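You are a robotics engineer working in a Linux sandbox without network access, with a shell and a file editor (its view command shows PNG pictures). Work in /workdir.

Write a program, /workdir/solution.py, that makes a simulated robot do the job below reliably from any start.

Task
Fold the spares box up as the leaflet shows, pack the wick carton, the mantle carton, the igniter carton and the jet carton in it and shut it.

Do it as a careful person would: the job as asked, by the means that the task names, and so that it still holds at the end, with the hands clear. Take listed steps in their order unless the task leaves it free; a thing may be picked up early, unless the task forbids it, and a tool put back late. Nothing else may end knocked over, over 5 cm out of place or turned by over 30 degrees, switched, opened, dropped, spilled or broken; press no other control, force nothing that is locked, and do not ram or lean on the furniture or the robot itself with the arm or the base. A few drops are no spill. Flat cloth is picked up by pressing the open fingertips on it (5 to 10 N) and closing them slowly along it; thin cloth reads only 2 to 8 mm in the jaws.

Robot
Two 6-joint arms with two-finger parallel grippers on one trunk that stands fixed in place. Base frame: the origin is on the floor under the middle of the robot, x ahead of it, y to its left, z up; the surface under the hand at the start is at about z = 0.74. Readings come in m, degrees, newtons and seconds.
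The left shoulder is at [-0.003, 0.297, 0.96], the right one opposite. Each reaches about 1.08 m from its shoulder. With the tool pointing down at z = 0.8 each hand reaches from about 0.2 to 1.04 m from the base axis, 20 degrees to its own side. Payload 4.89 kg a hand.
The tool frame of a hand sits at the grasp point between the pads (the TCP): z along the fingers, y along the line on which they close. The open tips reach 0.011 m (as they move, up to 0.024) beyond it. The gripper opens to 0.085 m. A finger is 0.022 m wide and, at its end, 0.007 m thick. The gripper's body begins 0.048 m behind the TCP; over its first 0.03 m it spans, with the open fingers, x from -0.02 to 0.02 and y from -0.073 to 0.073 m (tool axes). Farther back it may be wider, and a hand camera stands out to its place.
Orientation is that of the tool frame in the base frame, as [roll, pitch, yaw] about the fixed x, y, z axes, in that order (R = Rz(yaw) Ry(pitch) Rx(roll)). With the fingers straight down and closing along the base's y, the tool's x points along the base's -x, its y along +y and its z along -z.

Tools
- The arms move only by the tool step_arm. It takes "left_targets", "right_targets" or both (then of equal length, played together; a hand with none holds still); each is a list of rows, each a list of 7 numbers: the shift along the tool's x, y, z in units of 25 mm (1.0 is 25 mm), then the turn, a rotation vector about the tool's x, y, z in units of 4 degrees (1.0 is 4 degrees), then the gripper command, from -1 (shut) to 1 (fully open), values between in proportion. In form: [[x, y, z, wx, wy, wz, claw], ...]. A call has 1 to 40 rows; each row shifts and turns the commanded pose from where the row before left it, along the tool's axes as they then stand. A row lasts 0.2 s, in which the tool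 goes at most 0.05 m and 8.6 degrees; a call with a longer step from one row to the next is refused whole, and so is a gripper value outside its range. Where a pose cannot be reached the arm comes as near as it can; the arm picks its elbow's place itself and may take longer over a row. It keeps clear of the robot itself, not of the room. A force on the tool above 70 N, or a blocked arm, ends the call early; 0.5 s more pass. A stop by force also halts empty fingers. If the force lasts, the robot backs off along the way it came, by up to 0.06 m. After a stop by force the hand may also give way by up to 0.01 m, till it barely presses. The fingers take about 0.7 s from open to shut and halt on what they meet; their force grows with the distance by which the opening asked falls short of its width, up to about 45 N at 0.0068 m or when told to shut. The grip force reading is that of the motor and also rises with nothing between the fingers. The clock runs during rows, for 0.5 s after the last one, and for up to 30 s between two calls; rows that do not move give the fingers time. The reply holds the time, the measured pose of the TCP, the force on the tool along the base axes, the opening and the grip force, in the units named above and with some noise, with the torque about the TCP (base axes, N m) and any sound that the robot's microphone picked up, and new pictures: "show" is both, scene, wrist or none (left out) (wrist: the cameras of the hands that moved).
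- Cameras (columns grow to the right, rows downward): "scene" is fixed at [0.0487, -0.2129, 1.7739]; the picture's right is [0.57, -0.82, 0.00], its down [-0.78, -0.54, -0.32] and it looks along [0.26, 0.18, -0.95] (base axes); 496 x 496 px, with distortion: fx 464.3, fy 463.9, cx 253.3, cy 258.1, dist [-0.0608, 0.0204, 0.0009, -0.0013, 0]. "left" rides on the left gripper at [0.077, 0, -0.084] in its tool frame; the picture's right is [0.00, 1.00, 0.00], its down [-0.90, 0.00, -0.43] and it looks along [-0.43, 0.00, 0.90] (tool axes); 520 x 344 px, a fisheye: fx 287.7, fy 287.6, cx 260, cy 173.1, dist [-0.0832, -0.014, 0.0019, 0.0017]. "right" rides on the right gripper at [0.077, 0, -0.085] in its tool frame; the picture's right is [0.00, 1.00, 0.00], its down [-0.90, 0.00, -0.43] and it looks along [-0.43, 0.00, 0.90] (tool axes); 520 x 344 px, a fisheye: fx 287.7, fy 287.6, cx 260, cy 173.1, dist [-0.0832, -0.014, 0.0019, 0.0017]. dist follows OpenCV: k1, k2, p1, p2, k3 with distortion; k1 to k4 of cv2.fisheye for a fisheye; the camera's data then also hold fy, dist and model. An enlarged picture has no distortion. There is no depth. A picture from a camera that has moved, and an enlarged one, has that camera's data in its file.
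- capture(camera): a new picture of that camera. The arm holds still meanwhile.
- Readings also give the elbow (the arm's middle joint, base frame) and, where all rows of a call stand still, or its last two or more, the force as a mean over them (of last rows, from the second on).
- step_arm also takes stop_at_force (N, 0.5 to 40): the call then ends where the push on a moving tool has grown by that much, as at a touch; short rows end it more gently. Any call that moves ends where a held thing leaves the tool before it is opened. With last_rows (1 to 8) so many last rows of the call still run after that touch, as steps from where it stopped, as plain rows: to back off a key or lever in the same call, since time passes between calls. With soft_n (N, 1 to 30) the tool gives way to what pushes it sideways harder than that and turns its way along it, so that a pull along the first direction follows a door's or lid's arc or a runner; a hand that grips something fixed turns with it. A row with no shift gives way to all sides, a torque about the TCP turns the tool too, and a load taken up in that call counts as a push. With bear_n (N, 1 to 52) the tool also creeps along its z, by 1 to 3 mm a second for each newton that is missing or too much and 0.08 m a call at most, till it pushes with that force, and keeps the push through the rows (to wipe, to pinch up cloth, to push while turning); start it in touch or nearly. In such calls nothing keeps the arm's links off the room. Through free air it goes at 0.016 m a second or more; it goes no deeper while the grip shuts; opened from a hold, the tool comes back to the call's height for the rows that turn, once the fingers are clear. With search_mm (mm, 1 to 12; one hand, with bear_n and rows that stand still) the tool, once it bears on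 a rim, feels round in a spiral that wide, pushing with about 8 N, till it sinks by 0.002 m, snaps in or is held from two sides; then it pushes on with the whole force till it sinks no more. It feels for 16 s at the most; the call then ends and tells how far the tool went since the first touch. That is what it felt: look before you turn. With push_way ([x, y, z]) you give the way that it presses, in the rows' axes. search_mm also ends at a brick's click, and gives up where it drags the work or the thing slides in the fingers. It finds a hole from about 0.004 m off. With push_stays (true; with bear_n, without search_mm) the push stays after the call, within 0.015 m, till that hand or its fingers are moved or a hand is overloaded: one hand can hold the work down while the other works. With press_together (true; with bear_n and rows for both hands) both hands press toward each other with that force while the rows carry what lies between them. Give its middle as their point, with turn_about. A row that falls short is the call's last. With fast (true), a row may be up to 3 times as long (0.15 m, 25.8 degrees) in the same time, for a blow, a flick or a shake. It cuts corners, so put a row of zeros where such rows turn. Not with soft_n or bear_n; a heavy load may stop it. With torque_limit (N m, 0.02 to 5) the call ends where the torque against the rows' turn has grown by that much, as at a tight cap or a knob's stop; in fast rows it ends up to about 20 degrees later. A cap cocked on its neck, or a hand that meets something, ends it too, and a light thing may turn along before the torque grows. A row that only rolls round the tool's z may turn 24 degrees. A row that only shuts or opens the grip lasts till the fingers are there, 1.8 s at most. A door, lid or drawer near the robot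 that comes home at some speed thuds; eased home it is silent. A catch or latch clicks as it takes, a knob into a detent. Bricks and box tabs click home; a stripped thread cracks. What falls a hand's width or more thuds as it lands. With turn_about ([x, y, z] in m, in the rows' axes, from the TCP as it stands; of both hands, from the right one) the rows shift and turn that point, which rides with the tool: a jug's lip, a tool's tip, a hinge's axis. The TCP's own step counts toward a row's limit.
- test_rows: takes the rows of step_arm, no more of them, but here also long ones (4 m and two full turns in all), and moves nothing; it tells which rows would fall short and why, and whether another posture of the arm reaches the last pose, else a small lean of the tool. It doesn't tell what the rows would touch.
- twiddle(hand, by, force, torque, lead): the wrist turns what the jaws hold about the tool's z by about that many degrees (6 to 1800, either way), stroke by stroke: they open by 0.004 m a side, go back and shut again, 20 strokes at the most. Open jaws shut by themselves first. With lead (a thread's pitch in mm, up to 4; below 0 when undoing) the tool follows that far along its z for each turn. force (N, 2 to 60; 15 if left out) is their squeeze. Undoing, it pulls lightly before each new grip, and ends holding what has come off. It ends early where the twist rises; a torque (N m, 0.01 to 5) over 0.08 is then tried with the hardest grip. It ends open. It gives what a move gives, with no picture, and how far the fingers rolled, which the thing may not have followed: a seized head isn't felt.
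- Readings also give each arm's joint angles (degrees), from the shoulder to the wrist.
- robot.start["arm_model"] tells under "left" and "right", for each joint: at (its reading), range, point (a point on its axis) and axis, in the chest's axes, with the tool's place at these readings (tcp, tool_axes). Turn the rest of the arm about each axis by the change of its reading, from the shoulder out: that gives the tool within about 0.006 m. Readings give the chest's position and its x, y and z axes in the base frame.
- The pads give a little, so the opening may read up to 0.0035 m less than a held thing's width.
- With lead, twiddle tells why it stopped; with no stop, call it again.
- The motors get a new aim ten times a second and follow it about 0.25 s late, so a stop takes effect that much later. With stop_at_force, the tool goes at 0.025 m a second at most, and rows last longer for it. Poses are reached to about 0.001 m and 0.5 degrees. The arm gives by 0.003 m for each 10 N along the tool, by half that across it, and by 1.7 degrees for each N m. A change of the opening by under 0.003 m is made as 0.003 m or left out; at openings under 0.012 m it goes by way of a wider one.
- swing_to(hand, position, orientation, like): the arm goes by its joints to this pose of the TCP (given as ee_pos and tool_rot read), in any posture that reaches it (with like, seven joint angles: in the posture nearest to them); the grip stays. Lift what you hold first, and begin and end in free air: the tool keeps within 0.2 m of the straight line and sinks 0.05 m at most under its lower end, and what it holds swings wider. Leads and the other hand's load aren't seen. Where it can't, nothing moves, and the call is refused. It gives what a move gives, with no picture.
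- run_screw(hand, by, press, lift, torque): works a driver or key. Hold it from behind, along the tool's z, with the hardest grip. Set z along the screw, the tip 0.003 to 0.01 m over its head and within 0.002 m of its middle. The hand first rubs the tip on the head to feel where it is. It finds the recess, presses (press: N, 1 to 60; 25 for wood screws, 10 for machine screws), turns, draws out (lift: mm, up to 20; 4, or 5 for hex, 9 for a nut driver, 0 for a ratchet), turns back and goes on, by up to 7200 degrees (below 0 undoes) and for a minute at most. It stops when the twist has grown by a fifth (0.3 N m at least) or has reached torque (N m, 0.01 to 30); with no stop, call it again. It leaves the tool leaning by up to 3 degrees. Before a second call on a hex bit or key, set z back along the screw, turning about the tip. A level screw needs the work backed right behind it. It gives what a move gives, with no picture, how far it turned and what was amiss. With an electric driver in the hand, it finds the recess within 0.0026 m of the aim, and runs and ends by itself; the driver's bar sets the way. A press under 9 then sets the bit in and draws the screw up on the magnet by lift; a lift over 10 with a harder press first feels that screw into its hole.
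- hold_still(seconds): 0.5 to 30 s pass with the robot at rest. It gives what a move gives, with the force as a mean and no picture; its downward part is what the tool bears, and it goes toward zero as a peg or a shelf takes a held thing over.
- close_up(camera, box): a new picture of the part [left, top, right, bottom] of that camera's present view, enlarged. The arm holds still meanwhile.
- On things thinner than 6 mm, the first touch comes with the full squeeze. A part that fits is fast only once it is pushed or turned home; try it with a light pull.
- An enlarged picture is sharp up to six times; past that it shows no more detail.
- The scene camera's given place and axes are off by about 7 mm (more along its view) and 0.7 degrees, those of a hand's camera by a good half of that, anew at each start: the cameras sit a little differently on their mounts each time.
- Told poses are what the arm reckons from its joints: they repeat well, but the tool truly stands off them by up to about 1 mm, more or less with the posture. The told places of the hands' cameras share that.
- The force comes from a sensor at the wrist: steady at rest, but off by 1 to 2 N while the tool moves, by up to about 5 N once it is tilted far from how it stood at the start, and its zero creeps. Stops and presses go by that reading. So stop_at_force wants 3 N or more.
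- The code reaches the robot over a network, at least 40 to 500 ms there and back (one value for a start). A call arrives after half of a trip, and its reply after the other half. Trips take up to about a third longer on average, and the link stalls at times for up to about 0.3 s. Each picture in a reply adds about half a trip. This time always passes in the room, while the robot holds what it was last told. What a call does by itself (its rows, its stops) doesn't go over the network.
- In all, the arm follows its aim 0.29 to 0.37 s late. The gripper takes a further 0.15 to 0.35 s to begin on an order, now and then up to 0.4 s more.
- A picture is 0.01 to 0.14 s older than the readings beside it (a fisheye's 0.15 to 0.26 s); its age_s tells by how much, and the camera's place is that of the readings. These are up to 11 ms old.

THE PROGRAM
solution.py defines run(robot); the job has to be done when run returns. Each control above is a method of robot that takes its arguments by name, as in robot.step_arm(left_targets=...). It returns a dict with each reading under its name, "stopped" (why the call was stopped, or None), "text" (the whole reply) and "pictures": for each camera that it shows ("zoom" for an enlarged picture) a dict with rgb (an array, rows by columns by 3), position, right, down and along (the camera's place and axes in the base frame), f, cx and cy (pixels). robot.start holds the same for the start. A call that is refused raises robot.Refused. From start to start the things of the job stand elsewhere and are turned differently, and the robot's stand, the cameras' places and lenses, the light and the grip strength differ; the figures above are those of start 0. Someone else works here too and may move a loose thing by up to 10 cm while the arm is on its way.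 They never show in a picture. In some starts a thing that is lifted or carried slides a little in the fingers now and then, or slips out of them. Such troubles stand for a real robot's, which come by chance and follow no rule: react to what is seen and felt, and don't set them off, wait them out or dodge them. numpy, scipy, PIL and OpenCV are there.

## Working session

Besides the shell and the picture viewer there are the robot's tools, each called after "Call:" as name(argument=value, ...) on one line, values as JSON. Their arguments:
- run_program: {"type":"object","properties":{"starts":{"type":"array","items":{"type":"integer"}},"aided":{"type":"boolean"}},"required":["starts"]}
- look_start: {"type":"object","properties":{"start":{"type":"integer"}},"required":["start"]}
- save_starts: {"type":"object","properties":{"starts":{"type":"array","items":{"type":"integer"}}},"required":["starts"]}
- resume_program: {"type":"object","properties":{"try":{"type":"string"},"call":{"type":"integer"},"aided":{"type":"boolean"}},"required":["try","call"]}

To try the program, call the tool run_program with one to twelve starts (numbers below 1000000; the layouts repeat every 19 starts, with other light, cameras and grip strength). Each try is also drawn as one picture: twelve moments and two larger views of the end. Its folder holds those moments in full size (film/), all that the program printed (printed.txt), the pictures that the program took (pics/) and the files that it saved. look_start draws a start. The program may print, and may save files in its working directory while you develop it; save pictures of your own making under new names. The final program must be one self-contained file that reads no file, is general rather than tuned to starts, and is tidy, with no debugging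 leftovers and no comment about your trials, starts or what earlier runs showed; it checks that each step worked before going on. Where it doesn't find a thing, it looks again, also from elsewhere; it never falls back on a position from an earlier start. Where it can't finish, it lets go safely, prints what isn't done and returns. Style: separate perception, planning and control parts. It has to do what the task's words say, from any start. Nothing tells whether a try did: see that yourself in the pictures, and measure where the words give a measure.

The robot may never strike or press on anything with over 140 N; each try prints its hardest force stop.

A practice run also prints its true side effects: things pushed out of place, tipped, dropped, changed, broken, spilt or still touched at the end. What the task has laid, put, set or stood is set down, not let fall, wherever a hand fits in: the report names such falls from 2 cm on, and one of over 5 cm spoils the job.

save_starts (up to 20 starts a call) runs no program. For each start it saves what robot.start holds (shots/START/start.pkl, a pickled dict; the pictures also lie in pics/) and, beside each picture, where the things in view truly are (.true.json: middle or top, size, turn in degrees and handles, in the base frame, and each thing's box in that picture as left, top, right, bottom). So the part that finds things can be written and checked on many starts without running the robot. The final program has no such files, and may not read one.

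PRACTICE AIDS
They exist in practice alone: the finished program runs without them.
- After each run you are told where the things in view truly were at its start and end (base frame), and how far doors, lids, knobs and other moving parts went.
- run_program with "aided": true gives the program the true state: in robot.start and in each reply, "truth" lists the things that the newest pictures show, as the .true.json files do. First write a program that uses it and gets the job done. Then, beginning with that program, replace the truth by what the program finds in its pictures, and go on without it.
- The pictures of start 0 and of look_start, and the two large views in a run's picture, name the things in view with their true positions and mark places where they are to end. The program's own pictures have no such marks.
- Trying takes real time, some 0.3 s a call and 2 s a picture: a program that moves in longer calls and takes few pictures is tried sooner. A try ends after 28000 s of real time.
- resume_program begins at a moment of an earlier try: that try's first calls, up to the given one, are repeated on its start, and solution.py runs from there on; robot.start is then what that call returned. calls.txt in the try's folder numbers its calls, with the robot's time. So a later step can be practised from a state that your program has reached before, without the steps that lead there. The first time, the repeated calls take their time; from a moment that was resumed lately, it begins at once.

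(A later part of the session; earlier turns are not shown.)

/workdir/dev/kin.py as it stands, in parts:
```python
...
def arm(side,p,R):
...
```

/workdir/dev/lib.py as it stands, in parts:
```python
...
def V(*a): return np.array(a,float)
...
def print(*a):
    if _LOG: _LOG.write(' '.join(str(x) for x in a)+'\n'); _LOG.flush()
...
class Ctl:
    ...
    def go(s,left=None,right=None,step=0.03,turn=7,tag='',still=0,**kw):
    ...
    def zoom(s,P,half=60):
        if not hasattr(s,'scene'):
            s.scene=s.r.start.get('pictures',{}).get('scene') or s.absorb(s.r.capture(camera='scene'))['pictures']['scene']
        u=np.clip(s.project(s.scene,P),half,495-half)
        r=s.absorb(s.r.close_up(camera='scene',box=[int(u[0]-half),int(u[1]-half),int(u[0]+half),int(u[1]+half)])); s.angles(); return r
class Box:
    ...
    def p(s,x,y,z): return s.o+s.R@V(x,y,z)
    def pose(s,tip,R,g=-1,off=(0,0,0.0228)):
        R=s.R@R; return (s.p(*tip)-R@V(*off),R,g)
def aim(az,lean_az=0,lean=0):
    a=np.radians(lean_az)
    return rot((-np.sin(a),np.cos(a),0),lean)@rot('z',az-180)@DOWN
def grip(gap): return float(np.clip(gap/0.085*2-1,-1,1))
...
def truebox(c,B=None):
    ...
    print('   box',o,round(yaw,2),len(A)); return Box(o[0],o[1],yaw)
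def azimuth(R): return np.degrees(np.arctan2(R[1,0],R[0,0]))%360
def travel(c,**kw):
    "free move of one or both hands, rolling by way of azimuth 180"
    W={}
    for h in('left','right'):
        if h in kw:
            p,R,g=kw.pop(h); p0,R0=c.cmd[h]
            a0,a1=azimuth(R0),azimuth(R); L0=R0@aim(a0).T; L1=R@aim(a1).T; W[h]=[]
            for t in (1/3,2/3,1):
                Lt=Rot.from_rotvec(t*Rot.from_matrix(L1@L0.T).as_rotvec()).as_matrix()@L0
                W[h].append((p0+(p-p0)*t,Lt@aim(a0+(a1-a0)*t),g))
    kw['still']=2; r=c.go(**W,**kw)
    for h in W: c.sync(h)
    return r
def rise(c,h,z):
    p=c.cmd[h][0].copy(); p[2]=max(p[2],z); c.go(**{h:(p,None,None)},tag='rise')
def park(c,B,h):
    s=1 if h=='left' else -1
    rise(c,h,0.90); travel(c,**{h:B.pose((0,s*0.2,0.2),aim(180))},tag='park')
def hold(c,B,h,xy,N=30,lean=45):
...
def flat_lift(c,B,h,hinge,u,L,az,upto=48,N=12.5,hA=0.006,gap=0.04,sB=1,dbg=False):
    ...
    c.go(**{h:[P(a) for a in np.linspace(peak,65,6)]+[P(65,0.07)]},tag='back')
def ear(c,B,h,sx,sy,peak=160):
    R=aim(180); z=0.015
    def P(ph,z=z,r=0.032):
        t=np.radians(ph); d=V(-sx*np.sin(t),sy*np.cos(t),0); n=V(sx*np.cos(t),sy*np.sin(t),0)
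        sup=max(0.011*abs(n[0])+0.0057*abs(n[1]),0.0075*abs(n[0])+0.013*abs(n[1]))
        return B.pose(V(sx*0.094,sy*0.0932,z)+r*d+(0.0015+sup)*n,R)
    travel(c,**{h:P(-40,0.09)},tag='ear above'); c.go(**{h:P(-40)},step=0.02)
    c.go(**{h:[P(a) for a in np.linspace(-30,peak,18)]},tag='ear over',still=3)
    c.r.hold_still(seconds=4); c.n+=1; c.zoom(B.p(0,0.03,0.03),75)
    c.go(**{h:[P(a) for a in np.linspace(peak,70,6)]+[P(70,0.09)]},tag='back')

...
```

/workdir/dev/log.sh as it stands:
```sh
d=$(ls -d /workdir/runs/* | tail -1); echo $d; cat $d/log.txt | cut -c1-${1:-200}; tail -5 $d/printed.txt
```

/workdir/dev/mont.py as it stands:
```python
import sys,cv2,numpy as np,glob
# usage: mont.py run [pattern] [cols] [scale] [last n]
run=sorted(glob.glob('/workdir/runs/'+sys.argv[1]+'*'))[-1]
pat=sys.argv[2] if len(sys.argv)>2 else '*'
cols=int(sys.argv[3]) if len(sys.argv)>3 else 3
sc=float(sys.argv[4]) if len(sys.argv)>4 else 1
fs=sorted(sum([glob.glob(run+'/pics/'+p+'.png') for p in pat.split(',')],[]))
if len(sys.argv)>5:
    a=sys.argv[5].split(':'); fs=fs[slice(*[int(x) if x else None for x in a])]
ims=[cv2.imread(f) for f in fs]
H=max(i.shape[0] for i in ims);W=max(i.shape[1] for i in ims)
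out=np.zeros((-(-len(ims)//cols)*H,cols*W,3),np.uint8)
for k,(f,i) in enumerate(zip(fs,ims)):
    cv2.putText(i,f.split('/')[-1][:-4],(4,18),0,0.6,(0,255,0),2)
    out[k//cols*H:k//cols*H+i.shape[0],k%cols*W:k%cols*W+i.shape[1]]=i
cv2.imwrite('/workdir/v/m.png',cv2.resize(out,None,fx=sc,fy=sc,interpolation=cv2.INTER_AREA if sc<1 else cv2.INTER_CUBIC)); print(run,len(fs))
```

Call:
resume_program(try="022_start1", call=75, aided=true)

```text
start 1: the program ran to its end; ended at 220 s after 20 calls; force stops 0; side effects: spares box is still touched; picture: runs/023_start1/film.png
truly, at the start (base frame, m): spares box middle [0.446, 0.158, 0.741], turned 5.0 degrees; wick carton middle [0.553, -0.18, 0.759], turned -86.0 degrees; spares box inside top [0.446, 0.16, 0.743], turned 5.0 degrees; mantle carton middle [0.486, -0.184, 0.759], turned -86.0 degrees; igniter carton middle [0.414, -0.189, 0.759], turned -86.0 degrees; jet carton middle [0.346, -0.194, 0.759], turned -86.0 degrees; spares box right back ear middle [0.548, 0.283, 0.741], turned to 0.0 degrees (shut 90.0, open 0.0); spares box right side middle [0.558, 0.167, 0.741], turned to 0.0 degrees (shut 90.0, open 0.0); spares box back wall middle [0.437, 0.275, 0.741], turned to -0.0 degrees (shut 90.0, open 0.0); spares box right lid wing middle [0.53, 0.397, 0.741], turned to 0.0 degrees (shut 90.0, open 0.0); spares box right front ear middle [0.567, 0.049, 0.741], turned to 0.0 degrees (shut 90.0, open 0.0); spares box lid middle [0.428, 0.386, 0.741], turned to 0.0 degrees (shut 90.0, open 0.0); spares box front wall middle [0.455, 0.041, 0.741], turned to -0.0 degrees (shut 90.0, open 0.0); spares box wall top middle [0.457, 0.018, 0.741], turned to 0.0 degrees (shut 90.0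, open 0.0); spares box left back ear middle [0.326, 0.265, 0.741], turned to 0.0 degrees (shut 90.0, open 0.0); spares box left side middle [0.335, 0.149, 0.741], turned to 0.0 degrees (shut 90.0, open 0.0)
truly, at the end (base frame, m): spares box middle [0.445, 0.152, 0.741], turned 5.0 degrees; wick carton middle [0.553, -0.18, 0.759], turned -86.0 degrees; spares box inside top [0.445, 0.154, 0.743], turned 5.0 degrees; mantle carton middle [0.486, -0.184, 0.759], turned -86.0 degrees; igniter carton middle [0.414, -0.189, 0.759], turned -86.0 degrees; jet carton middle [0.346, -0.194, 0.759], turned -86.0 degrees; spares box back wall middle [0.436, 0.269, 0.742], turned to 0.0 degrees (shut 90.0, open 0.0); spares box inner wall middle [0.453, 0.052, 0.788], turned to 46.7 degrees (shut 90.0, open 0.0); spares box wall top middle [0.455, 0.032, 0.777], turned to 57.5 degrees (shut 90.0, open 0.0); spares box right back ear middle [0.537, 0.274, 0.762], turned to -25.5 degrees (shut 90.0, open 0.0); spares box right side middle [0.536, 0.159, 0.762], turned to 89.8 degrees (shut 90.0, open 0.0); spares box left side middle [0.354, 0.145, 0.762], turned to 90.3 degrees (shut 90.0, open 0.0); spares box left back ear middle [0.331, 0.254, 0.762], turned to -39.0 degrees (shut 90.0, open 0.0); spares box front wall middle [0.454, 0.043, 0.758], turned to 52.4 degrees (shut 90.0, open 0.0); spares box right front ear middle [0.519, 0.063, 0.762], turned to 86.9 degrees (shut 90.0, open 0.0); spares box left front ear middle [0.387, 0.053, 0.762], turned to 87.2 degrees (shut 90.0, open 0.0)
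truly, parts that move: spares box right back ear turns from 90 (shut) to 0 (open) degrees: 0 at the start, -53.9 to 0 on the way, -25.5 at the end; spares box right side turns from 90 (shut) to 0 (open) degrees: 0 at the start, 0 to 153.2 on the way, 89.8 at the end; spares box back wall turns from 90 (shut) to 0 (open) degrees: -0 at the start, -0 to 0.4 on the way, 0 at the end; spares box right lid wing turns from 90 (shut) to 0 (open) degrees: 0 at the start, 0 to 0 on the way, 0 at the end; spares box right front ear turns from 90 (shut) to 0 (open) degrees: 0 at the start, -53.9 to 142.6 on the way, 86.9 at the end; spares box lid turns from 90 (shut) to 0 (open) degrees: 0 at the start, 0 to 0 on the way, -0 at the end; spares box front wall turns from 90 (shut) to 0 (open) degrees: -0 at the start, -0 to 90.8 on the way, 52.4 at the end; spares box wall top turns from 90 (shut) to 0 (open) degrees: 0 at the start, 0 to 98.5 on the way, 57.5 at the end
```

```bash
cd /workdir; bash dev/log.sh 190 | grep -v -E '^\[(above|low|rise|park|ear above)\]'
```

```text
/workdir/runs/023_start1
[down0.028] #1 r: e=(0.3,0.6,1.7) a=0.2 F=(-0.6,0.3,8.6) g=31   
     RS=90 LS=90 RF=90 LF=90 RB=-26 LB=-39 FW=91 WT=98 IW=21 [([0.445, 0.16, 0.741], 5.0, 0)]
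[down0.02] #4 r: e=(0.5,0.6,0.9) a=0.2 F=(-0.4,0.9,5.2) g=30   
     RS=90 LS=90 RF=90 LF=90 RB=-26 LB=-39 FW=91 WT=98 IW=35 [([0.445, 0.16, 0.741], 5.0, 0)]
[down0.011] #6 r: e=(0.6,0.4,0.2) a=0.2 F=(-0.5,1.2,5.3) g=31   
     RS=90 LS=90 RF=90 LF=90 RB=-26 LB=-39 FW=91 WT=98 IW=45 [([0.445, 0.16, 0.741], 5.0, 0)]
[gap0.024] #8 r: e=(0.5,0.5,-0.8) a=0.2 F=(-0.3,-0.6,0.5) g=25  stopped in row 7 (right hand): the held thing left the tool; the commanded  
[gap0.024+] #9 r: e=(0.5,0.5,0.0) a=0.2 F=(-0.5,-0.3,0.2) g=25   
     RS=90 LS=90 RF=90 LF=90 RB=-26 LB=-39 FW=89 WT=97 IW=56 [([0.445, 0.16, 0.742], 5.0, 0)]
[gap0.018] #11 r: e=(-0.2,-0.1,0.3) a=0.5 F=(-0.1,2.0,0.6) g=22   
     RS=90 LS=90 RF=90 LF=90 RB=-26 LB=-39 FW=88 WT=96 IW=62 [([0.445, 0.158, 0.742], 5.0, 0)]
[gap0.013] #13 r: e=(0.1,-0.1,1.0) a=0.7 F=(-0.1,1.8,0.5) g=20   
     RS=90 LS=90 RF=89 LF=90 RB=-26 LB=-39 FW=88 WT=88 IW=74 [([0.445, 0.157, 0.742], 5.0, 0)]
[gap0.0] #15 r: e=(0.1,0.0,0.9) a=0.8 F=(-0.8,0.8,1.9) g=18   
     RS=90 LS=90 RF=90 LF=90 RB=-26 LB=-39 FW=88 WT=81 IW=85 [([0.445, 0.157, 0.742], 5.0, 0)]
[] #17 r: e=(-0.0,0.2,0.8) a=0.2 F=(-0.5,1.2,2.0) g=30   
     RS=90 LS=90 RF=89 LF=89 RB=-26 LB=-39 FW=87 WT=79 IW=72 [([0.445, 0.155, 0.741], 5.0, 0)]
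     RS=90 LS=90 RF=87 LF=87 RB=-26 LB=-39 FW=52 WT=58 IW=47 [([0.445, 0.152, 0.741], 5.0, 0)]
```

```bash
cd /workdir; python3 dev/mont.py 023 '*zoom*' 3 0.7 2:8; cat runs/023_start1/calls.txt | tail -12; ls runs/023_start1/pics | head -30
```

```text
/workdir/runs/023_start1 6
84 204.0 s step_arm
85 204.4 s close_up
86 207.8 s step_arm
87 208.2 s close_up
88 210.8 s step_arm
89 211.3 s close_up
90 213.6 s step_arm
91 214.0 s close_up
92 216.9 s step_arm
93 217.3 s close_up
94 219.3 s step_arm
95 219.7 s close_up
104_scene.json
104_scene.png
105_zoom.json
105_zoom.png
107_zoom.json
107_zoom.png
109_zoom.json
109_zoom.png
113_zoom.json
113_zoom.png
115_zoom.json
115_zoom.png
117_zoom.json
117_zoom.png
119_zoom.json
119_zoom.png
122_zoom.json
122_zoom.png
124_zoom.json
124_zoom.png
```

View /workdir/v/m.png

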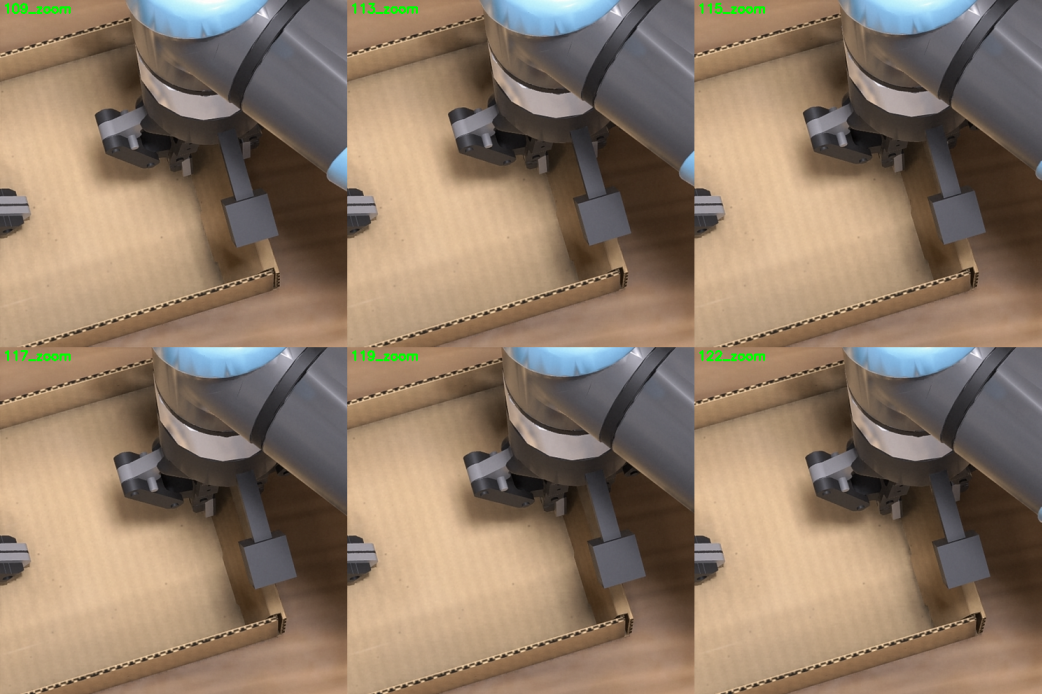

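```bash
cd /workdir
cat > solution.py <<'E'
import sys; sys.path.insert(0,'/workdir/dev')
from lib import *
def run(robot):
    c=Ctl(robot); B=Box(0.4453,0.160,4.8); h='right'
    Z=lambda:c.zoom(B.p(0,-0.05,0.03),45)
    g=grip(0.03); c.grip[h]=g; R1=aim(180)
    c.go(left=(c.cmd['left'][0]-V(0,0,0.012),None,None),step=0.004,still=2)
    c.go(right=B.pose((0,-0.0987+0.012,0.009),R1,grip(0.024)),tag='24',still=5,step=0.002); Z()
    for z,y in((0.011,-0.089),(0.013,-0.091),(0.015,-0.093),(0.017,-0.0935),(0.019,-0.0935)):
        r=c.go(right=B.pose((0,y,z),R1,-1),tag=f'z{z}',still=1,step=0.002); Z(); print(r['right_grip_force'])
    c.go(right=B.pose((0,y,0.013),R1,-1),tag='down',still=2,step=0.002); Z()
    c.go(**{h:(None,None,grip(0.03))},still=4); Z()
    rise(c,h,0.88); Z()
E
```

```text
(no output)
```

Call:
resume_program(try="023_start1", call=81, aided=true)

```text
start 1: the program ran to its end; ended at 225 s after 20 calls; force stops 0; side effects: spares box is still touched; picture: runs/024_start1/film.png
truly, at the start (base frame, m): spares box middle [0.446, 0.158, 0.741], turned 5.0 degrees; wick carton middle [0.553, -0.18, 0.759], turned -86.0 degrees; spares box inside top [0.446, 0.16, 0.743], turned 5.0 degrees; mantle carton middle [0.486, -0.184, 0.759], turned -86.0 degrees; igniter carton middle [0.414, -0.189, 0.759], turned -86.0 degrees; jet carton middle [0.346, -0.194, 0.759], turned -86.0 degrees; spares box right back ear middle [0.548, 0.283, 0.741], turned to 0.0 degrees (shut 90.0, open 0.0); spares box right side middle [0.558, 0.167, 0.741], turned to 0.0 degrees (shut 90.0, open 0.0); spares box back wall middle [0.437, 0.275, 0.741], turned to -0.0 degrees (shut 90.0, open 0.0); spares box right lid wing middle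 [0.53, 0.397, 0.741], turned to 0.0 degrees (shut 90.0, open 0.0); spares box right front ear middle [0.567, 0.049, 0.741], turned to 0.0 degrees (shut 90.0, open 0.0); spares box lid middle [0.428, 0.386, 0.741], turned to 0.0 degrees (shut 90.0, open 0.0); spares box front wall middle [0.455, 0.041, 0.741], turned to -0.0 degrees (shut 90.0, open 0.0); spares box wall top middle [0.457, 0.018, 0.741], turned to 0.0 degrees (shut 90.0, open 0.0); spares box left back ear middle [0.326, 0.265, 0.741], turned to 0.0 degrees (shut 90.0, open 0.0); spares box left side middle [0.335, 0.149, 0.741], turned to 0.0 degrees (shut 90.0, open 0.0)
truly, at the end (base frame, m): spares box middle [0.446, 0.16, 0.741], turned 4.0 degrees; wick carton middle [0.553, -0.18, 0.759], turned -86.0 degrees; spares box inside top [0.446, 0.161, 0.743], turned 4.0 degrees; mantle carton middle [0.486, -0.184, 0.759], turned -86.0 degrees; igniter carton middle [0.414, -0.189, 0.759], turned -86.0 degrees; jet carton middle [0.346, -0.194, 0.759], turned -86.0 degrees; spares box back wall middle [0.437, 0.277, 0.741], turned to 0.0 degrees (shut 90.0, open 0.0); spares box wall top middle [0.452, 0.067, 0.783], turned to 77.0 degrees (shut 90.0, open 0.0); spares box left side middle [0.355, 0.153, 0.762], turned to 90.3 degrees (shut 90.0, open 0.0); spares box right side middle [0.537, 0.166, 0.762], turned to 90.0 degrees (shut 90.0, open 0.0); spares box inner wall middle [0.452, 0.07, 0.764], turned to 101.8 degrees (shut 90.0, open 0.0); spares box right back ear middle [0.539, 0.281, 0.762], turned to -25.5 degrees (shut 90.0, open 0.0); spares box front wall middle [0.453, 0.063, 0.762], turned to 89.5 degrees (shut 90.0, open 0.0); spares box left back ear middle [0.332, 0.263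, 0.762], turned to -39.0 degrees (shut 90.0, open 0.0); spares box left front ear middle [0.387, 0.062, 0.762], turned to 89.5 degrees (shut 90.0, open 0.0); spares box lid middle [0.429, 0.388, 0.742], turned to -0.0 degrees (shut 90.0, open 0.0)
truly, parts that move: spares box right back ear turns from 90 (shut) to 0 (open) degrees: 0 at the start, -25.5 to 0 on the way, -25.5 at the end; spares box right side turns from 90 (shut) to 0 (open) degrees: 0 at the start, 0 to 90.1 on the way, 90 at the end; spares box back wall turns from 90 (shut) to 0 (open) degrees: -0 at the start, -0 to 0.5 on the way, 0 at the end; spares box right lid wing turns from 90 (shut) to 0 (open) degrees: 0 at the start, 0 to 0 on the way, 0 at the end; spares box right front ear turns from 90 (shut) to 0 (open) degrees: 0 at the start, 0 to 0 on the way, 0 at the end; spares box lid turns from 90 (shut) to 0 (open) degrees: 0 at the start, 0 to 0 on the way, -0 at the end; spares box front wall turns from 90 (shut) to 0 (open) degrees: -0 at the start, -0 to 90.6 on the way, 89.5 at the end; spares box wall top turns from 90 (shut) to 0 (open) degrees: 0 at the start, 0 to 98.5 on the way, 77 at the end
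```

```bash
cd /workdir; bash dev/log.sh 190 | grep -v -E '^\[(above|low|rise|park|ear above)\]'
```

```text
/workdir/runs/024_start1
[] #1 l: e=(0.3,0.6,11.0) a=1.1 F=(-9.1,-2.8,44.7) g=0   
[24] #2 r: e=(0.2,0.2,0.4) a=0.1 F=(-0.1,1.3,5.9) g=24 | lF=(-8.3,-2.8,44.5)   
     RS=90 LS=90 LF=90 RB=-26 LB=-39 FW=90 WT=98 IW=56 [([0.445, 0.16, 0.741], 5.0, 0)]
[z0.011] #5 r: e=(0.3,-0.7,-1.6) a=0.7 F=(2.0,0.6,1.4) g=20 | lF=(-8.4,-2.8,44.6)   
     RS=90 LS=90 LF=90 RB=-26 LB=-39 FW=89 WT=85 IW=78 [([0.445, 0.16, 0.741], 5.0, 0)]
24.2
[z0.013] #7 r: e=(0.7,-2.9,-2.7) a=0.3 F=(3.2,-5.5,-1.7) g=9 | lF=(-7.9,-2.9,44.6)   
     RS=90 LS=90 LF=90 RB=-26 LB=-39 FW=90 WT=72 IW=108 [([0.445, 0.16, 0.741], 5.0, 0)]
27.8
[z0.015] #9 r: e=(0.5,-0.9,-4.7) a=0.3 F=(2.2,0.1,-6.8) g=9 | lF=(-7.7,-3.0,44.5)   
     RS=90 LS=90 LF=90 RB=-26 LB=-39 FW=90 WT=72 IW=108 [([0.446, 0.16, 0.741], 4.0, 0)]
27.3
[z0.017] #11 r: e=(0.4,-0.6,-6.7) a=0.2 F=(2.8,3.6,-10.6) g=9 | lF=(-7.4,-3.3,44.3)   
     RS=90 LS=90 LF=90 RB=-26 LB=-39 FW=90 WT=72 IW=108 [([0.446, 0.16, 0.741], 4.0, 0)]
27.3
[z0.019] #13 r: e=(-0.0,-0.6,-7.4) a=0.4 F=(3.5,5.2,-12.5) g=9 | lF=(-7.3,-5.0,48.3)   
     RS=90 LS=90 LF=90 RB=-26 LB=-39 FW=90 WT=72 IW=108 [([0.446, 0.16, 0.742], 4.0, 0)]
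27.2
[down] #15 r: e=(-0.2,-0.9,-2.7) a=0.4 F=(1.3,-1.6,-3.0) g=9 | lF=(-6.9,-4.7,47.0)   
     RS=90 LS=90 LF=90 RB=-26 LB=-39 FW=90 WT=72 IW=108 [([0.446, 0.16, 0.741], 4.0, 0)]
[] #17 r: e=(-0.3,-0.5,-2.8) a=0.4 F=(-0.4,0.0,0.1) g=30 | lF=(-6.3,-4.6,46.7)   
     RS=90 LS=90 LF=90 RB=-26 LB=-39 FW=90 WT=76 IW=102 [([0.446, 0.16, 0.741], 4.0, 0)]
     RS=90 LS=90 LF=90 RB=-26 LB=-39 FW=90 WT=77 IW=102 [([0.446, 0.16, 0.741], 4.0, 0)]
```

```bash
cd /workdir
cat > solution.py <<'E'
import sys; sys.path.insert(0,'/workdir/dev')
from lib import *
def run(robot):
    c=Ctl(robot); B=Box(0.446,0.1597,4.3); h='right'
    Z=lambda:c.zoom(B.p(0,0.03,0.03),75)
    travel(c,right=B.pose((0,-0.092,0.07),aim(180)))
    for z in(0.046,0.042,0.038,0.034,0.03):
        r=c.go(right=B.pose((0,-0.092,z),aim(180)),still=2,step=0.004,tag='press'); Z()
    print(r['text']); print([k for k in r])
    park(c,B,'right'); Z(); park(c,B,'left'); B=truebox(c,B)
    hold(c,B,'right',(0,0.02),N=15,lean=35); B=truebox(c,B)
    ear(c,B,'left',-1,1,peak=142,start=-60); B=truebox(c,B)
    travel(c,left=B.pose((0,0.2,0.12),aim(180)))
    ear(c,B,'left',1,1,peak=142,start=-50); B=truebox(c,B)
    park(c,B,'right'); travel(c,left=B.pose((0,0.35,0.2),aim(180))); B=truebox(c,B)
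    hold(c,B,'left',(0,0.26),N=42,lean=45); B=truebox(c,B)
    for s in(1,-1):
        travel(c,right=B.pose((0,0.05,0.15),aim(180)))
        panel(c,B,h,(s*0.0865,0.215),(s,0),0.0335,180,peak=150,N=14,hA=0.005,gap=0.03); B=truebox(c,B)
        rise(c,h,0.88)
E
python3 - <<'E'
s=open('dev/lib.py').read()
s=s.replace("def ear(c,B,h,sx,sy,peak=160):","def ear(c,B,h,sx,sy,peak=160,start=-40):").replace("P(-40,0.09)","P(start,0.09)").replace("P(-40)},step","P(start)},step").replace("np.linspace(-30,peak,18)","np.linspace(start+10,peak,18)")
s+='''def panel(c,B,h,hinge,u,L,az,peak=138,wait=6,**kw):
    R,g,off=flat_lift(c,B,h,hinge,u,L,az,**kw); u=V(*u,0); o=V(*hinge,0.0015)
    def P(th,r=L-0.009):
        t=np.radians(th); return B.pose(o+u*(r*np.cos(t)+0.0015*np.sin(t))+V(0,0,r*np.sin(t)-0.0015*np.cos(t)),R,g,off)
    c.go(**{h:[P(a) for a in np.linspace(80,peak,8)]},tag='over',still=3,step=0.006)
    c.r.hold_still(seconds=wait); c.n+=1; c.zoom(B.p(*o),75)
    c.go(**{h:[P(a) for a in np.linspace(peak,55,6)]+[P(55,0.07)]},tag='back'); c.zoom(B.p(*o),75)
'''
open('dev/lib.py','w').write(s)
E
tail -1 runs/024_start1/calls.txt
```

```text
101 224.2 s close_up
```

Call:
resume_program(try="024_start1", call=101, aided=true)

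```text
start 1: the program crashed; ended at 332 s after 50 calls; force stops 0; side effects: spares box lid is still touched; picture: runs/025_start1/film.png
truly, at the start (base frame, m): spares box middle [0.446, 0.158, 0.741], turned 5.0 degrees; wick carton middle [0.553, -0.18, 0.759], turned -86.0 degrees; spares box inside top [0.446, 0.16, 0.743], turned 5.0 degrees; mantle carton middle [0.486, -0.184, 0.759], turned -86.0 degrees; igniter carton middle [0.414, -0.189, 0.759], turned -86.0 degrees; jet carton middle [0.346, -0.194, 0.759], turned -86.0 degrees; spares box right back ear middle [0.548, 0.283, 0.741], turned to 0.0 degrees (shut 90.0, open 0.0); spares box right side middle [0.558, 0.167, 0.741], turned to 0.0 degrees (shut 90.0, open 0.0); spares box back wall middle [0.437, 0.275, 0.741], turned to -0.0 degrees (shut 90.0, open 0.0); spares box right lid wing middle [0.53, 0.397, 0.741], turned to 0.0 degrees (shut 90.0, open 0.0); spares box right front ear middle [0.567, 0.049, 0.741], turned to 0.0 degrees (shut 90.0, open 0.0); spares box lid middle [0.428, 0.386, 0.741], turned to 0.0 degrees (shut 90.0, open 0.0); spares box front wall middle [0.455, 0.041, 0.741], turned to -0.0 degrees (shut 90.0, open 0.0); spares box wall top middle [0.457, 0.018, 0.741], turned to 0.0 degrees (shut 90.0, open 0.0); spares box left back ear middle [0.326, 0.265, 0.741], turned to 0.0 degrees (shut 90.0, open 0.0); spares box left side middle [0.335, 0.149, 0.741], turned to 0.0 degrees (shut 90.0, open 0.0)
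truly, at the end (base frame, m): spares box middle [0.446, 0.16, 0.741], turned 4.0 degrees; wick carton middle [0.553, -0.18, 0.759], turned -86.0 degrees; spares box inside top [0.446, 0.161, 0.743], turned 4.0 degrees; mantle carton middle [0.486, -0.184, 0.759], turned -86.0 degrees; igniter carton middle [0.414, -0.189, 0.759], turned -86.0 degrees; jet carton middle [0.346, -0.194, 0.759], turned -86.0 degrees; spares box lid middle [0.43, 0.388, 0.741], turned to 0.0 degrees (shut 90.0, open 0.0); spares box lid flap middle [0.422, 0.495, 0.741], turned to 0.1 degrees (shut 90.0, open 0.0); spares box right lid wing middle [0.532, 0.398, 0.741], turned to 0.1 degrees (shut 90.0, open 0.0); spares box left lid wing middle [0.327, 0.384, 0.741], turned to 0.1 degrees (shut 90.0, open 0.0); spares box back wall middle [0.438, 0.276, 0.741], turned to -0.0 degrees (shut 90.0, open 0.0); spares box left back ear middle [0.371, 0.25, 0.762], turned to 84.2 degrees (shut 90.0, open 0.0); spares box right back ear middle [0.507, 0.26, 0.762], turned to 84.3 degrees (shut 90.0, open 0.0); spares box left side middle [0.354, 0.153, 0.762], turned to 90.2 degrees (shut 90.0, open 0.0); spares box right side middle [0.537, 0.166, 0.762], turned to 90.0 degrees (shut 90.0, open 0.0); spares box wall top middle [0.452, 0.066, 0.782], turned to 92.4 degrees (shut 90.0, open 0.0)
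truly, parts that move: spares box right back ear turns from 90 (shut) to 0 (open) degrees: 0 at the start, -25.5 to 143.8 on the way, 84.3 at the end; spares box right side turns from 90 (shut) to 0 (open) degrees: 0 at the start, 0 to 90.1 on the way, 90 at the end; spares box back wall turns from 90 (shut) to 0 (open) degrees: -0 at the start, -0 to 0.5 on the way, -0 at the end; spares box right lid wing turns from 90 (shut) to 0 (open) degrees: 0 at the start, 0 to 0.1 on the way, 0.1 at the end; spares box right front ear turns from 90 (shut) to 0 (open) degrees: 0 at the start, 0 to 0 on the way, 0 at the end; spares box lid turns from 90 (shut) to 0 (open) degrees: 0 at the start, 0 to 0 on the way, 0 at the end; spares box front wall turns from 90 (shut) to 0 (open) degrees: -0 at the start, -0 to 90.6 on the way, 89.3 at the end; spares box wall top turns from 90 (shut) to 0 (open) degrees: 0 at the start, 0 to 98.2 on the way, 92.4 at the end
Traceback (most recent call last):
  File "solution.py", line 19, in run
    panel(c,B,h,(s*0.0865,0.215),(s,0),0.0335,180,peak=150,N=14,hA=0.005,gap=0.03); B=truebox(c,B)
    ~~~~~^^^^^^^^^^^^^^^^^^^^^^^^^^^^^^^^^^^^^^^^^^^^^^^^^^^^^^^^^^^^^^^^^^^^^^^^^
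  File "/workdir/dev/lib.py", line 204, in panel
    R,g,off=flat_lift(c,B,h,hinge,u,L,az,**kw); u=V(*u,0); o=V(*hinge,0.0015)
            ~~~~~~~~~^^^^^^^^^^^^^^^^^^^^^^^^^
  File "/workdir/dev/lib.py", line 148, in flat_lift
    travel(c,**{h:P(-1,L+0.008,0.09,-ld,0)},tag='above')
    ~~~~~~^^^^^^^^^^^^^^^^^^^^^^^^^^^^^^^^^^^^^^^^^^^^^^
  File "/workdir/dev/lib.py", line 122, in travel
    kw['still']=2; r=c.go(**W,**kw)
                     ~~~~^^^^^^^^^^
  File "/workdir/dev/lib.py", line 48, in go
    if None in b.values(): raise RuntimeError('out of reach '+tag)
                           ^^^^^^^^^^^^^^^^^^^^^^^^^^^^^^^^^^^^^^^
RuntimeError: out of reach above
```

```bash
cd /workdir; bash dev/log.sh 190 | grep -v -E '^(\[(above|low|rise|park|ear above|hold.*|down|back|relax|)\]|left|right|chest|   box)'
```

```text
/workdir/runs/025_start1
[press] #2 r: e=(0.7,0.4,0.3) a=0.3 F=(0.1,-0.2,0.9) g=0 | lF=(-5.7,-4.4,46.6)   
     RS=90 LS=90 LF=90 RB=-26 LB=-39 FW=89 WT=78 IW=101 [([0.446, 0.16, 0.741], 4.0, 0)]
[press] #5 r: e=(1.1,-0.1,2.4) a=0.4 F=(0.6,-0.3,4.1) g=0 | lF=(-5.4,-4.4,46.5)   ['heard: click, click']
     RS=90 LS=90 LF=90 RB=-26 LB=-39 FW=89 WT=81 IW=98 [([0.446, 0.16, 0.741], 4.0, 0)]
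[press] #7 r: e=(1.1,0.2,6.1) a=0.4 F=(-2.2,-0.4,12.3) g=0 | lF=(-4.8,-4.3,46.1)   
     RS=90 LS=90 LF=90 RB=-26 LB=-39 FW=90 WT=81 IW=98 [([0.446, 0.16, 0.741], 4.0, 0)]
[press] #9 r: e=(0.9,1.0,9.5) a=0.4 F=(-3.2,-0.4,19.1) g=0 | lF=(-4.5,-4.5,45.6)   
     RS=90 LS=90 LF=90 RB=-26 LB=-39 FW=91 WT=86 IW=93 [([0.446, 0.16, 0.741], 4.0, 0)]
[press] #11 r: e=(1.1,1.2,12.9) a=0.4 F=(-4.6,-1.8,27.3) g=0 | lF=(-4.3,-4.4,45.2)   
     RS=90 LS=90 LF=90 RB=-26 LB=-39 FW=91 WT=92 IW=86 [([0.446, 0.16, 0.741], 4.0, 0)]
clock: 238.2
['stopped', 'text', 'clock', 'left_ee_pos', 'left_tool_rot', 'left_contact_force', 'left_mean force', 'left_ft_torque', 'left_finger_gap', 'left_grip_force', 'left_joint angles', 'left_elbow
     RS=90 LS=90 LF=90 RB=-26 LB=-39 FW=89 WT=92 IW=87 [([0.446, 0.16, 0.741], 4.0, 0)]
     LF=90 RB=-26 LB=-39 FW=89 WT=92 IW=87 [([0.446, 0.16, 0.741], 4.0, 0)]
     RS=90 LS=90 LF=90 RB=-26 LB=-39 FW=89 WT=92 IW=87 [([0.446, 0.16, 0.741], 4.0, 0)]
[ear over] #27 cl=12 l: e=(0.4,0.2,-0.1) a=0.2 F=(0.7,0.0,0.2) g=0 | rF=(-0.1,1.9,15.4)   
     RS=90 LS=90 LF=90 RB=-26 LB=144 FW=89 WT=92 IW=87 [([0.446, 0.16, 0.741], 4.0, 0)]
     RS=90 LS=90 LF=90 RB=-26 LB=84 FW=89 WT=92 IW=87 [([0.446, 0.16, 0.741], 4.0, 0)]
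[ear over] #35 cl=11 l: e=(-0.2,0.4,0.1) a=0.5 F=(-0.6,-0.2,-0.1) g=0 | rF=(-0.1,2.0,15.5)   
     RS=90 LS=90 LF=90 RB=144 LB=84 FW=89 WT=92 IW=87 [([0.446, 0.16, 0.741], 4.0, 0)]
     RS=90 LS=90 LF=90 RB=84 LB=84 FW=89 WT=92 IW=87 [([0.446, 0.16, 0.741], 4.0, 0)]
     RS=90 LS=90 LF=90 FW=89 WT=92 IW=87 [([0.446, 0.16, 0.741], 4.0, 0)]
     LF=90 RB=84 LB=84 FW=89 WT=92 IW=87 [([0.446, 0.16, 0.741], 4.0, 0)]
                     ~~~~^^^^^^^^^^
  File "/workdir/dev/lib.py", line 48, in go
    if None in b.values(): raise RuntimeError('out of reach '+tag)
                           ^^^^^^^^^^^^^^^^^^^^^^^^^^^^^^^^^^^^^^^
RuntimeError: out of reach above
```

```bash
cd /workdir
cat > solution.py <<'E'
import sys; sys.path.insert(0,'/workdir/dev')
from lib import *
def run(robot):
    c=Ctl(robot); B=Box(0.446,0.1597,4.3); h='left'
    rise(c,'left',0.92); travel(c,left=B.pose((-0.05,0.42,0.2),aim(180)))
    hold(c,B,'right',(0,0.2),N=40,lean=45); B=truebox(c,B)
    for s in(1,-1):
        travel(c,left=B.pose((0,0.36,0.15),aim(180)))
        panel(c,B,h,(s*0.0865,0.25),(s,0),0.0335,180,peak=150,N=14,hA=0.005,gap=0.03,sB=-1); B=truebox(c,B)
        rise(c,h,0.88)
    travel(c,left=B.pose((0,0.36,0.15),aim(180)))
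    panel(c,B,h,(0,0.3198),(0,1),0.032,90,peak=160,N=14,hA=0.005,gap=0.03); B=truebox(c,B)
    rise(c,h,0.88); park(c,B,'right')
    hold(c,B,'right',(0,-0.03),N=30,lean=45); B=truebox(c,B)
E
tail -1 runs/025_start1/calls.txt
```

```text
151 331.8 s step_arm
```

Call:
resume_program(try="025_start1", call=151, aided=true)

```text
start 1: the program crashed; ended at 404 s after 29 calls; force stops 0; side effects: spares box lid is still touched; picture: runs/026_start1/film.png
truly, at the start (base frame, m): spares box middle [0.446, 0.158, 0.741], turned 5.0 degrees; wick carton middle [0.553, -0.18, 0.759], turned -86.0 degrees; spares box inside top [0.446, 0.16, 0.743], turned 5.0 degrees; mantle carton middle [0.486, -0.184, 0.759], turned -86.0 degrees; igniter carton middle [0.414, -0.189, 0.759], turned -86.0 degrees; jet carton middle [0.346, -0.194, 0.759], turned -86.0 degrees; spares box right back ear middle [0.548, 0.283, 0.741], turned to 0.0 degrees (shut 90.0, open 0.0); spares box right side middle [0.558, 0.167, 0.741], turned to 0.0 degrees (shut 90.0, open 0.0); spares box back wall middle [0.437, 0.275, 0.741], turned to -0.0 degrees (shut 90.0, open 0.0); spares box right lid wing middle [0.53, 0.397, 0.741], turned to 0.0 degrees (shut 90.0, open 0.0); spares box right front ear middle [0.567, 0.049, 0.741], turned to 0.0 degrees (shut 90.0, open 0.0); spares box lid middle [0.428, 0.386, 0.741], turned to 0.0 degrees (shut 90.0, open 0.0); spares box front wall middle [0.455, 0.041, 0.741], turned to -0.0 degrees (shut 90.0, open 0.0); spares box wall top middle [0.457, 0.018, 0.741], turned to 0.0 degrees (shut 90.0, open 0.0); spares box left back ear middle [0.326, 0.265, 0.741], turned to 0.0 degrees (shut 90.0, open 0.0); spares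 box left side middle [0.335, 0.149, 0.741], turned to 0.0 degrees (shut 90.0, open 0.0)
truly, at the end (base frame, m): spares box middle [0.445, 0.16, 0.742], turned 4.0 degrees; wick carton middle [0.553, -0.18, 0.759], turned -86.0 degrees; spares box inside top [0.445, 0.161, 0.743], turned 4.0 degrees; mantle carton middle [0.486, -0.184, 0.759], turned -86.0 degrees; igniter carton middle [0.414, -0.189, 0.759], turned -86.0 degrees; jet carton middle [0.346, -0.194, 0.759], turned -86.0 degrees; spares box lid middle [0.428, 0.388, 0.741], turned to 0.1 degrees (shut 90.0, open 0.0); spares box back wall middle [0.437, 0.276, 0.741], turned to -0.1 degrees (shut 90.0, open 0.0); spares box right lid wing middle [0.516, 0.397, 0.757], turned to 87.1 degrees (shut 90.0, open 0.0); spares box left lid wing middle [0.326, 0.383, 0.741], turned to 0.1 degrees (shut 90.0, open 0.0); spares box left back ear middle [0.37, 0.25, 0.762], turned to 84.2 degrees (shut 90.0, open 0.0); spares box right back ear middle [0.507, 0.26, 0.762], turned to 84.3 degrees (shut 90.0, open 0.0); spares box lid flap middle [0.42, 0.495, 0.741], turned to 0.1 degrees (shut 90.0, open 0.0); spares box left side middle [0.354, 0.153, 0.762], turned to 90.2 degrees (shut 90.0, open 0.0); spares box right side middle [0.537, 0.167, 0.762], turned to 90.0 degrees (shut 90.0, open 0.0); spares box inner wall middle [0.452, 0.07, 0.762], turned to 86.6 degrees (shut 90.0, open 0.0)
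truly, parts that move: spares box right back ear turns from 90 (shut) to 0 (open) degrees: 0 at the start, -25.5 to 143.8 on the way, 84.3 at the end; spares box right side turns from 90 (shut) to 0 (open) degrees: 0 at the start, 0 to 90 on the way, 90 at the end; spares box back wall turns from 90 (shut) to 0 (open) degrees: -0 at the start, -0.1 to -0 on the way, -0.1 at the end; spares box right lid wing turns from 90 (shut) to 0 (open) degrees: 0 at the start, 0 to 147.2 on the way, 87.1 at the end; spares box right front ear turns from 90 (shut) to 0 (open) degrees: 0 at the start, 0 to 90 on the way, 89.5 at the end; spares box lid turns from 90 (shut) to 0 (open) degrees: 0 at the start, 0 to 0.1 on the way, 0.1 at the end; spares box front wall turns from 90 (shut) to 0 (open) degrees: -0 at the start, -0 to 90.6 on the way, 89.3 at the end; spares box wall top turns from 90 (shut) to 0 (open) degrees: 0 at the start, 0 to 92.4 on the way, 92.4 at the end
Traceback (most recent call last):
  File "solution.py", line 9, in run
    panel(c,B,h,(s*0.0865,0.25),(s,0),0.0335,180,peak=150,N=14,hA=0.005,gap=0.03,sB=-1); B=truebox(c,B)
    ~~~~~^^^^^^^^^^^^^^^^^^^^^^^^^^^^^^^^^^^^^^^^^^^^^^^^^^^^^^^^^^^^^^^^^^^^^^^^^^^^^^
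  File "/workdir/dev/lib.py", line 204, in panel
    R,g,off=flat_lift(c,B,h,hinge,u,L,az,**kw); u=V(*u,0); o=V(*hinge,0.0015)
            ~~~~~~~~~^^^^^^^^^^^^^^^^^^^^^^^^^
  File "/workdir/dev/lib.py", line 149, in flat_lift
    c.go(**{h:[P(-1,L+0.008,0.01,-ld,0),P(-1,L+0.006,0.002,-ld,0)]},still=3,tag='low'); F0=c.F(h); a=L-0.005
    ~~~~^^^^^^^^^^^^^^^^^^^^^^^^^^^^^^^^^^^^^^^^^^^^^^^^^^^^^^^^^^^^^^^^^^^^^^^^^^^^^^
  File "/workdir/dev/lib.py", line 51, in go
    if cl<0: raise RuntimeError(f'collision {tag} {i} {cl}')
             ^^^^^^^^^^^^^^^^^^^^^^^^^^^^^^^^^^^^^^^^^^^^^^^
RuntimeError: collision low 0 -0.01756893082434175
```

```bash
cd /workdir; bash dev/log.sh 190 | grep -v -E '^(\[(above|low|rise|park|ear above|hold.*|down|back|relax|)\]|left|right|chest|   box)' | sed -E 's/(RS|LS|LF|RF|RB|LB|FW|WT|IW)=[0-9]+ //g'
```

```text
/workdir/runs/026_start1
     [([0.446, 0.16, 0.741], 4.0, 0)]
[in-5.0] #16 l: e=(3.4,0.7,1.5) a=0.7 F=(9.5,0.1,2.1) g=30 | rF=(-0.4,1.9,39.4)   
[in-7.1] #17 l: e=(5.1,0.9,1.6) a=1.2 F=(15.6,-0.4,1.3) g=30 | rF=(-0.8,1.9,39.5)   
[A up] #18 l: e=(4.6,1.2,0.9) a=1.3 F=(12.5,0.2,0.0) g=30 | rF=(-0.7,2.1,39.3)   
[swap] #19 l: e=(5.6,1.9,1.0) a=1.2 F=(15.1,1.3,-0.1) g=30 | rF=(-0.9,2.0,39.6)   
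[arc] #20 l: e=(4.6,1.9,2.1) a=0.8 F=(11.7,1.0,3.7) g=30 | rF=(-2.1,1.8,39.4)   
[over] #21 l: e=(0.3,0.9,1.8) a=0.3 F=(2.8,-1.0,6.8) g=30 | rF=(-1.8,1.9,39.2)   
     RW=147 [([0.445, 0.16, 0.742], 4.0, 0)]
     RW=87 [([0.445, 0.16, 0.742], 4.0, 0)]
     RW=87 [([0.445, 0.16, 0.742], 4.0, 0)]
    ~~~~^^^^^^^^^^^^^^^^^^^^^^^^^^^^^^^^^^^^^^^^^^^^^^^^^^^^^^^^^^^^^^^^^^^^^^^^^^^^^^
  File "/workdir/dev/lib.py", line 51, in go
    if cl<0: raise RuntimeError(f'collision {tag} {i} {cl}')
             ^^^^^^^^^^^^^^^^^^^^^^^^^^^^^^^^^^^^^^^^^^^^^^^
RuntimeError: collision low 0 -0.01756893082434175
```

```bash
cd /workdir; python3 - <<'E'
import pickle,json,glob,numpy as np
d=pickle.load(open('shots/1/start.pkl','rb'))
print([k for k in d])
for h in('left','right'):
    m=d['arm_model'][h]
    js=m['joints'] if 'joints' in m else m
    print(h,[ (j['at'],j['range']) for j in js] if isinstance(js,list) else js)
for s in range(19):
    T={}
    for f in glob.glob(f'shots/{s}/pics/*.true.json'):
        for t in json.load(open(f)): T[t['name']]=t
    o=lambda k:(T[k]['centre'][:2],T[k].get('yaw')) if k in T else None
    print(s,o('spares box'),o('spares board'),o('spares box leaflet'))
E
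grep -n -i -E "az|test_rows" runs/00[2-9]*/log.txt runs/01[0-2]*/log.txt 2>/dev/null | head -30 | cut -c1-260
```

```text
['stopped', 'text', 'clock', 'left_ee_pos', 'left_tool_rot', 'left_contact_force', 'left_ft_torque', 'left_finger_gap', 'left_grip_force', 'left_joint angles', 'left_elbow', 'right_ee_pos', 'right_tool_rot', 'right_contact_force', 'right_ft_torque', 'right_finger_gap', 'right_grip_force', 'right_joint angles', 'right_elbow', 'chest position', 'chest axes', 'pictures', 'arm_model']
left {'at': [6.57, 6.42, 0.0, 99.36, 105.78, 89.98, 6.6], 'range': [[-170.0, 170.0], [-95.0, 112.0], [0.0, 0.0], [2.0, 164.0], [-66.0, 273.0], [-170.0, 170.0], [-175.0, 175.0]], 'point': [[0.06, 0.42, 0.0], [0.0442, 0.2829, 0.0], [0.0442, 0.2829, 0.0], [0.1064, 0.4076, 0.4223], [0.4812, 0.3645, 0.3157], [0.4666, 0.2383, 0.3157], [0.566, 0.2268, 0.2157]], 'axis': [[0.0, 0.0, -1.0], [0.1143, 0.9934, 0.0], [0.0, 0.0, 0.0], [0.1143, 0.9934, 0.0], [-0.1143, -0.9934, 0.0], [0.9934, -0.1143, 0.0], [0.0, 0.0004, 1.0]], 'slides': [False, False, False, False, False, False, False], 'tcp': [0.566, 0.2268, 0.0737], 'tool_axes': [[-1.0, -0.0005, 0.0], [-0.0005, 1.0, -0.0004], [0.0, -0.0004, -1.0]]}
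right {'at': [-9.33, 15.25, 0.0, 87.78, 102.91, 90.0, -9.29], 'range': [[-170.0, 170.0], [-95.0, 112.0], [0.0, 0.0], [2.0, 164.0], [-66.0, 273.0], [-170.0, 170.0], [-175.0, 175.0]], 'point': [[0.06, -0.42, 0.0], [0.0824, -0.2838, 0.0], [0.0824, -0.2838, 0.0], [0.1714, -0.4312, 0.41], [0.5483, -0.4931, 0.3217], [0.5689, -0.3678, 0.3217], [0.6674, -0.384, 0.2215]], 'axis': [[0.0, 0.0, 1.0], [0.1622, 0.9868, 0.0], [0.0, 0.0, 0.0], [0.1622, 0.9868, 0.0], [-0.1622, -0.9868, 0.0], [-0.9868, 0.1621, 0.0021], [-0.002, 0.0003, -1.0]], 'slides': [False, False, False, False, False, False, False], 'tcp': [0.6671, -0.384, 0.0794], 'tool_axes': [[-1.0, 0.0007, 0.002], [0.0007, 1.0, 0.0003], [-0.002, 0.0003, -1.0]]}Traceback (most recent call last):
  File "<stdin>", line 11, in <module>
TypeError: string indices must be integers, not 'str'
```

```bash
cd /workdir; python3 - <<'E'
import pickle,json,glob,numpy as np,sys
sys.path.insert(0,'dev'); import kin
from lib import aim,V
import builtins
for s in range(19):
    T={}
    for f in glob.glob(f'shots/{s}/pics/*.true.json'):
        d=json.load(open(f))
        for t in (d if isinstance(d,list) else d['things']): T[t['name']]=t
    o=lambda k:(T[k]['centre'][:2],T[k].get('yaw')) if k in T else None
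    builtins.print(s,o('spares box'),o('spares board'),o('spares box leaflet'))
for h,p in(('left',V(0.3,0.4,0.77)),('left',V(0.55,0.3,0.77)),('right',V(0.3,0.1,0.77)),('right',V(0.55,0.1,0.77))):
    builtins.print(h,p,[(az,round(kin.arm(h,p,aim(az))['q6'])) for az in(0,90,180,270)],round(kin.arm(h,p,aim(0))['q1']))
E
```

```text
0 ([0.351, 0.099], 11.0) ([0.381, -0.265], -138.0) ([0.688, -0.096], -79.0)
1 ([0.446, 0.158], 5.0) None None
2 ([0.402, 0.132], -20.0) None ([0.743, -0.185], -87.0)
3 ([0.477, 0.218], 16.0) None ([0.768, 0.007], -75.0)
4 ([0.407, 0.153], -9.0) None ([0.696, -0.153], -98.0)
5 ([0.385, 0.24], 20.0) ([0.439, -0.183], 66.0) ([0.774, 0.021], -84.0)
6 ([0.357, 0.179], 14.0) ([0.379, -0.178], 74.0) ([0.681, 0.022], -85.0)
7 ([0.522, 0.207], 17.0) ([0.575, -0.228], 180.0) ([0.808, -0.001], -103.0)
8 ([0.495, 0.148], -19.0) ([0.468, -0.21], -24.0) ([0.771, 0.012], -90.0)
9 ([0.436, 0.252], -31.0) ([0.394, -0.164], -175.0) ([0.744, 0.129], -88.0)
10 ([0.391, 0.265], -5.0) ([0.474, -0.179], 1.0) ([0.698, -0.058], -87.0)
11 ([0.368, 0.261], 16.0) ([0.379, -0.14], -2.0) ([0.656, 0.062], -93.0)
12 ([0.405, 0.067], -21.0) ([0.424, -0.234], 87.0) ([0.766, -0.108], -77.0)
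13 ([0.358, 0.11], -11.0) ([0.441, -0.276], 179.0) ([0.696, -0.12], -99.0)
14 ([0.369, 0.282], -47.0) ([0.347, -0.096], -1.0) ([0.656, 0.017], -90.0)
15 ([0.425, 0.214], -20.0) None ([0.723, -0.005], -98.0)
16 ([0.365, 0.196], 5.0) ([0.502, -0.142], 10.0) ([0.745, -0.017], -86.0)
17 ([0.426, 0.137], 31.0) ([0.405, -0.276], -151.0) ([0.756, -0.079], -107.0)
18 ([0.532, 0.25], -17.0) ([0.514, -0.178], 171.0) ([0.804, -0.04], -93.0)
left [0.3  0.4  0.77] [(0, 151), (90, -119), (180, -29), (270, 61)] -29
left [0.55 0.3  0.77] [(0, 178), (90, -92), (180, -2), (270, 88)] -2
right [0.3  0.1  0.77] [(0, 128), (90, -142), (180, -52), (270, 38)] 52
right [0.55 0.1  0.77] [(0, 144), (90, -126), (180, -36), (270, 54)] 36
```

```bash
cd /workdir
python3 - <<'E'
s=open('dev/lib.py').read()
s=s.replace("a0,a1=azimuth(R0),azimuth(R);","a0,a1=azimuth(R0,h,p0),azimuth(R,h,p);")
s=s.replace("def azimuth(R): return np.degrees(np.arctan2(R[1,0],R[0,0]))%360","""def azimuth(R,h,p):
    a=kin.arm(h,p,R)['q1']*(-1 if h=='left' else 1); return (np.degrees(np.arctan2(R[1,0],R[0,0]))-a)%360+a""")
open('dev/lib.py','w').write(s)
E
cat > solution.py <<'E'
import sys; sys.path.insert(0,'/workdir/dev')
from lib import *
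def run(robot):
    c=Ctl(robot); B=Box(0.4452,0.1597,4.3); h='left'
    travel(c,left=B.pose((-0.1,0.3,0.12),aim(360)))
    panel(c,B,h,(-0.0865,0.25),(-1,0),0.0335,360,peak=150,N=14,hA=0.005,gap=0.03,sB=1); B=truebox(c,B)
    rise(c,h,0.88)
    travel(c,left=B.pose((0.05,0.42,0.15),aim(270))); travel(c,left=B.pose((0.05,0.42,0.15),aim(180)))
    panel(c,B,h,(0,0.3198),(0,1),0.032,90,peak=160,N=14,hA=0.005,gap=0.03); B=truebox(c,B)
    rise(c,h,0.88); park(c,B,'right')
    hold(c,B,'right',(0,-0.03),N=30,lean=45); B=truebox(c,B)
E
tail -1 runs/026_start1/calls.txt
```

```text
180 403.7 s step_arm
```

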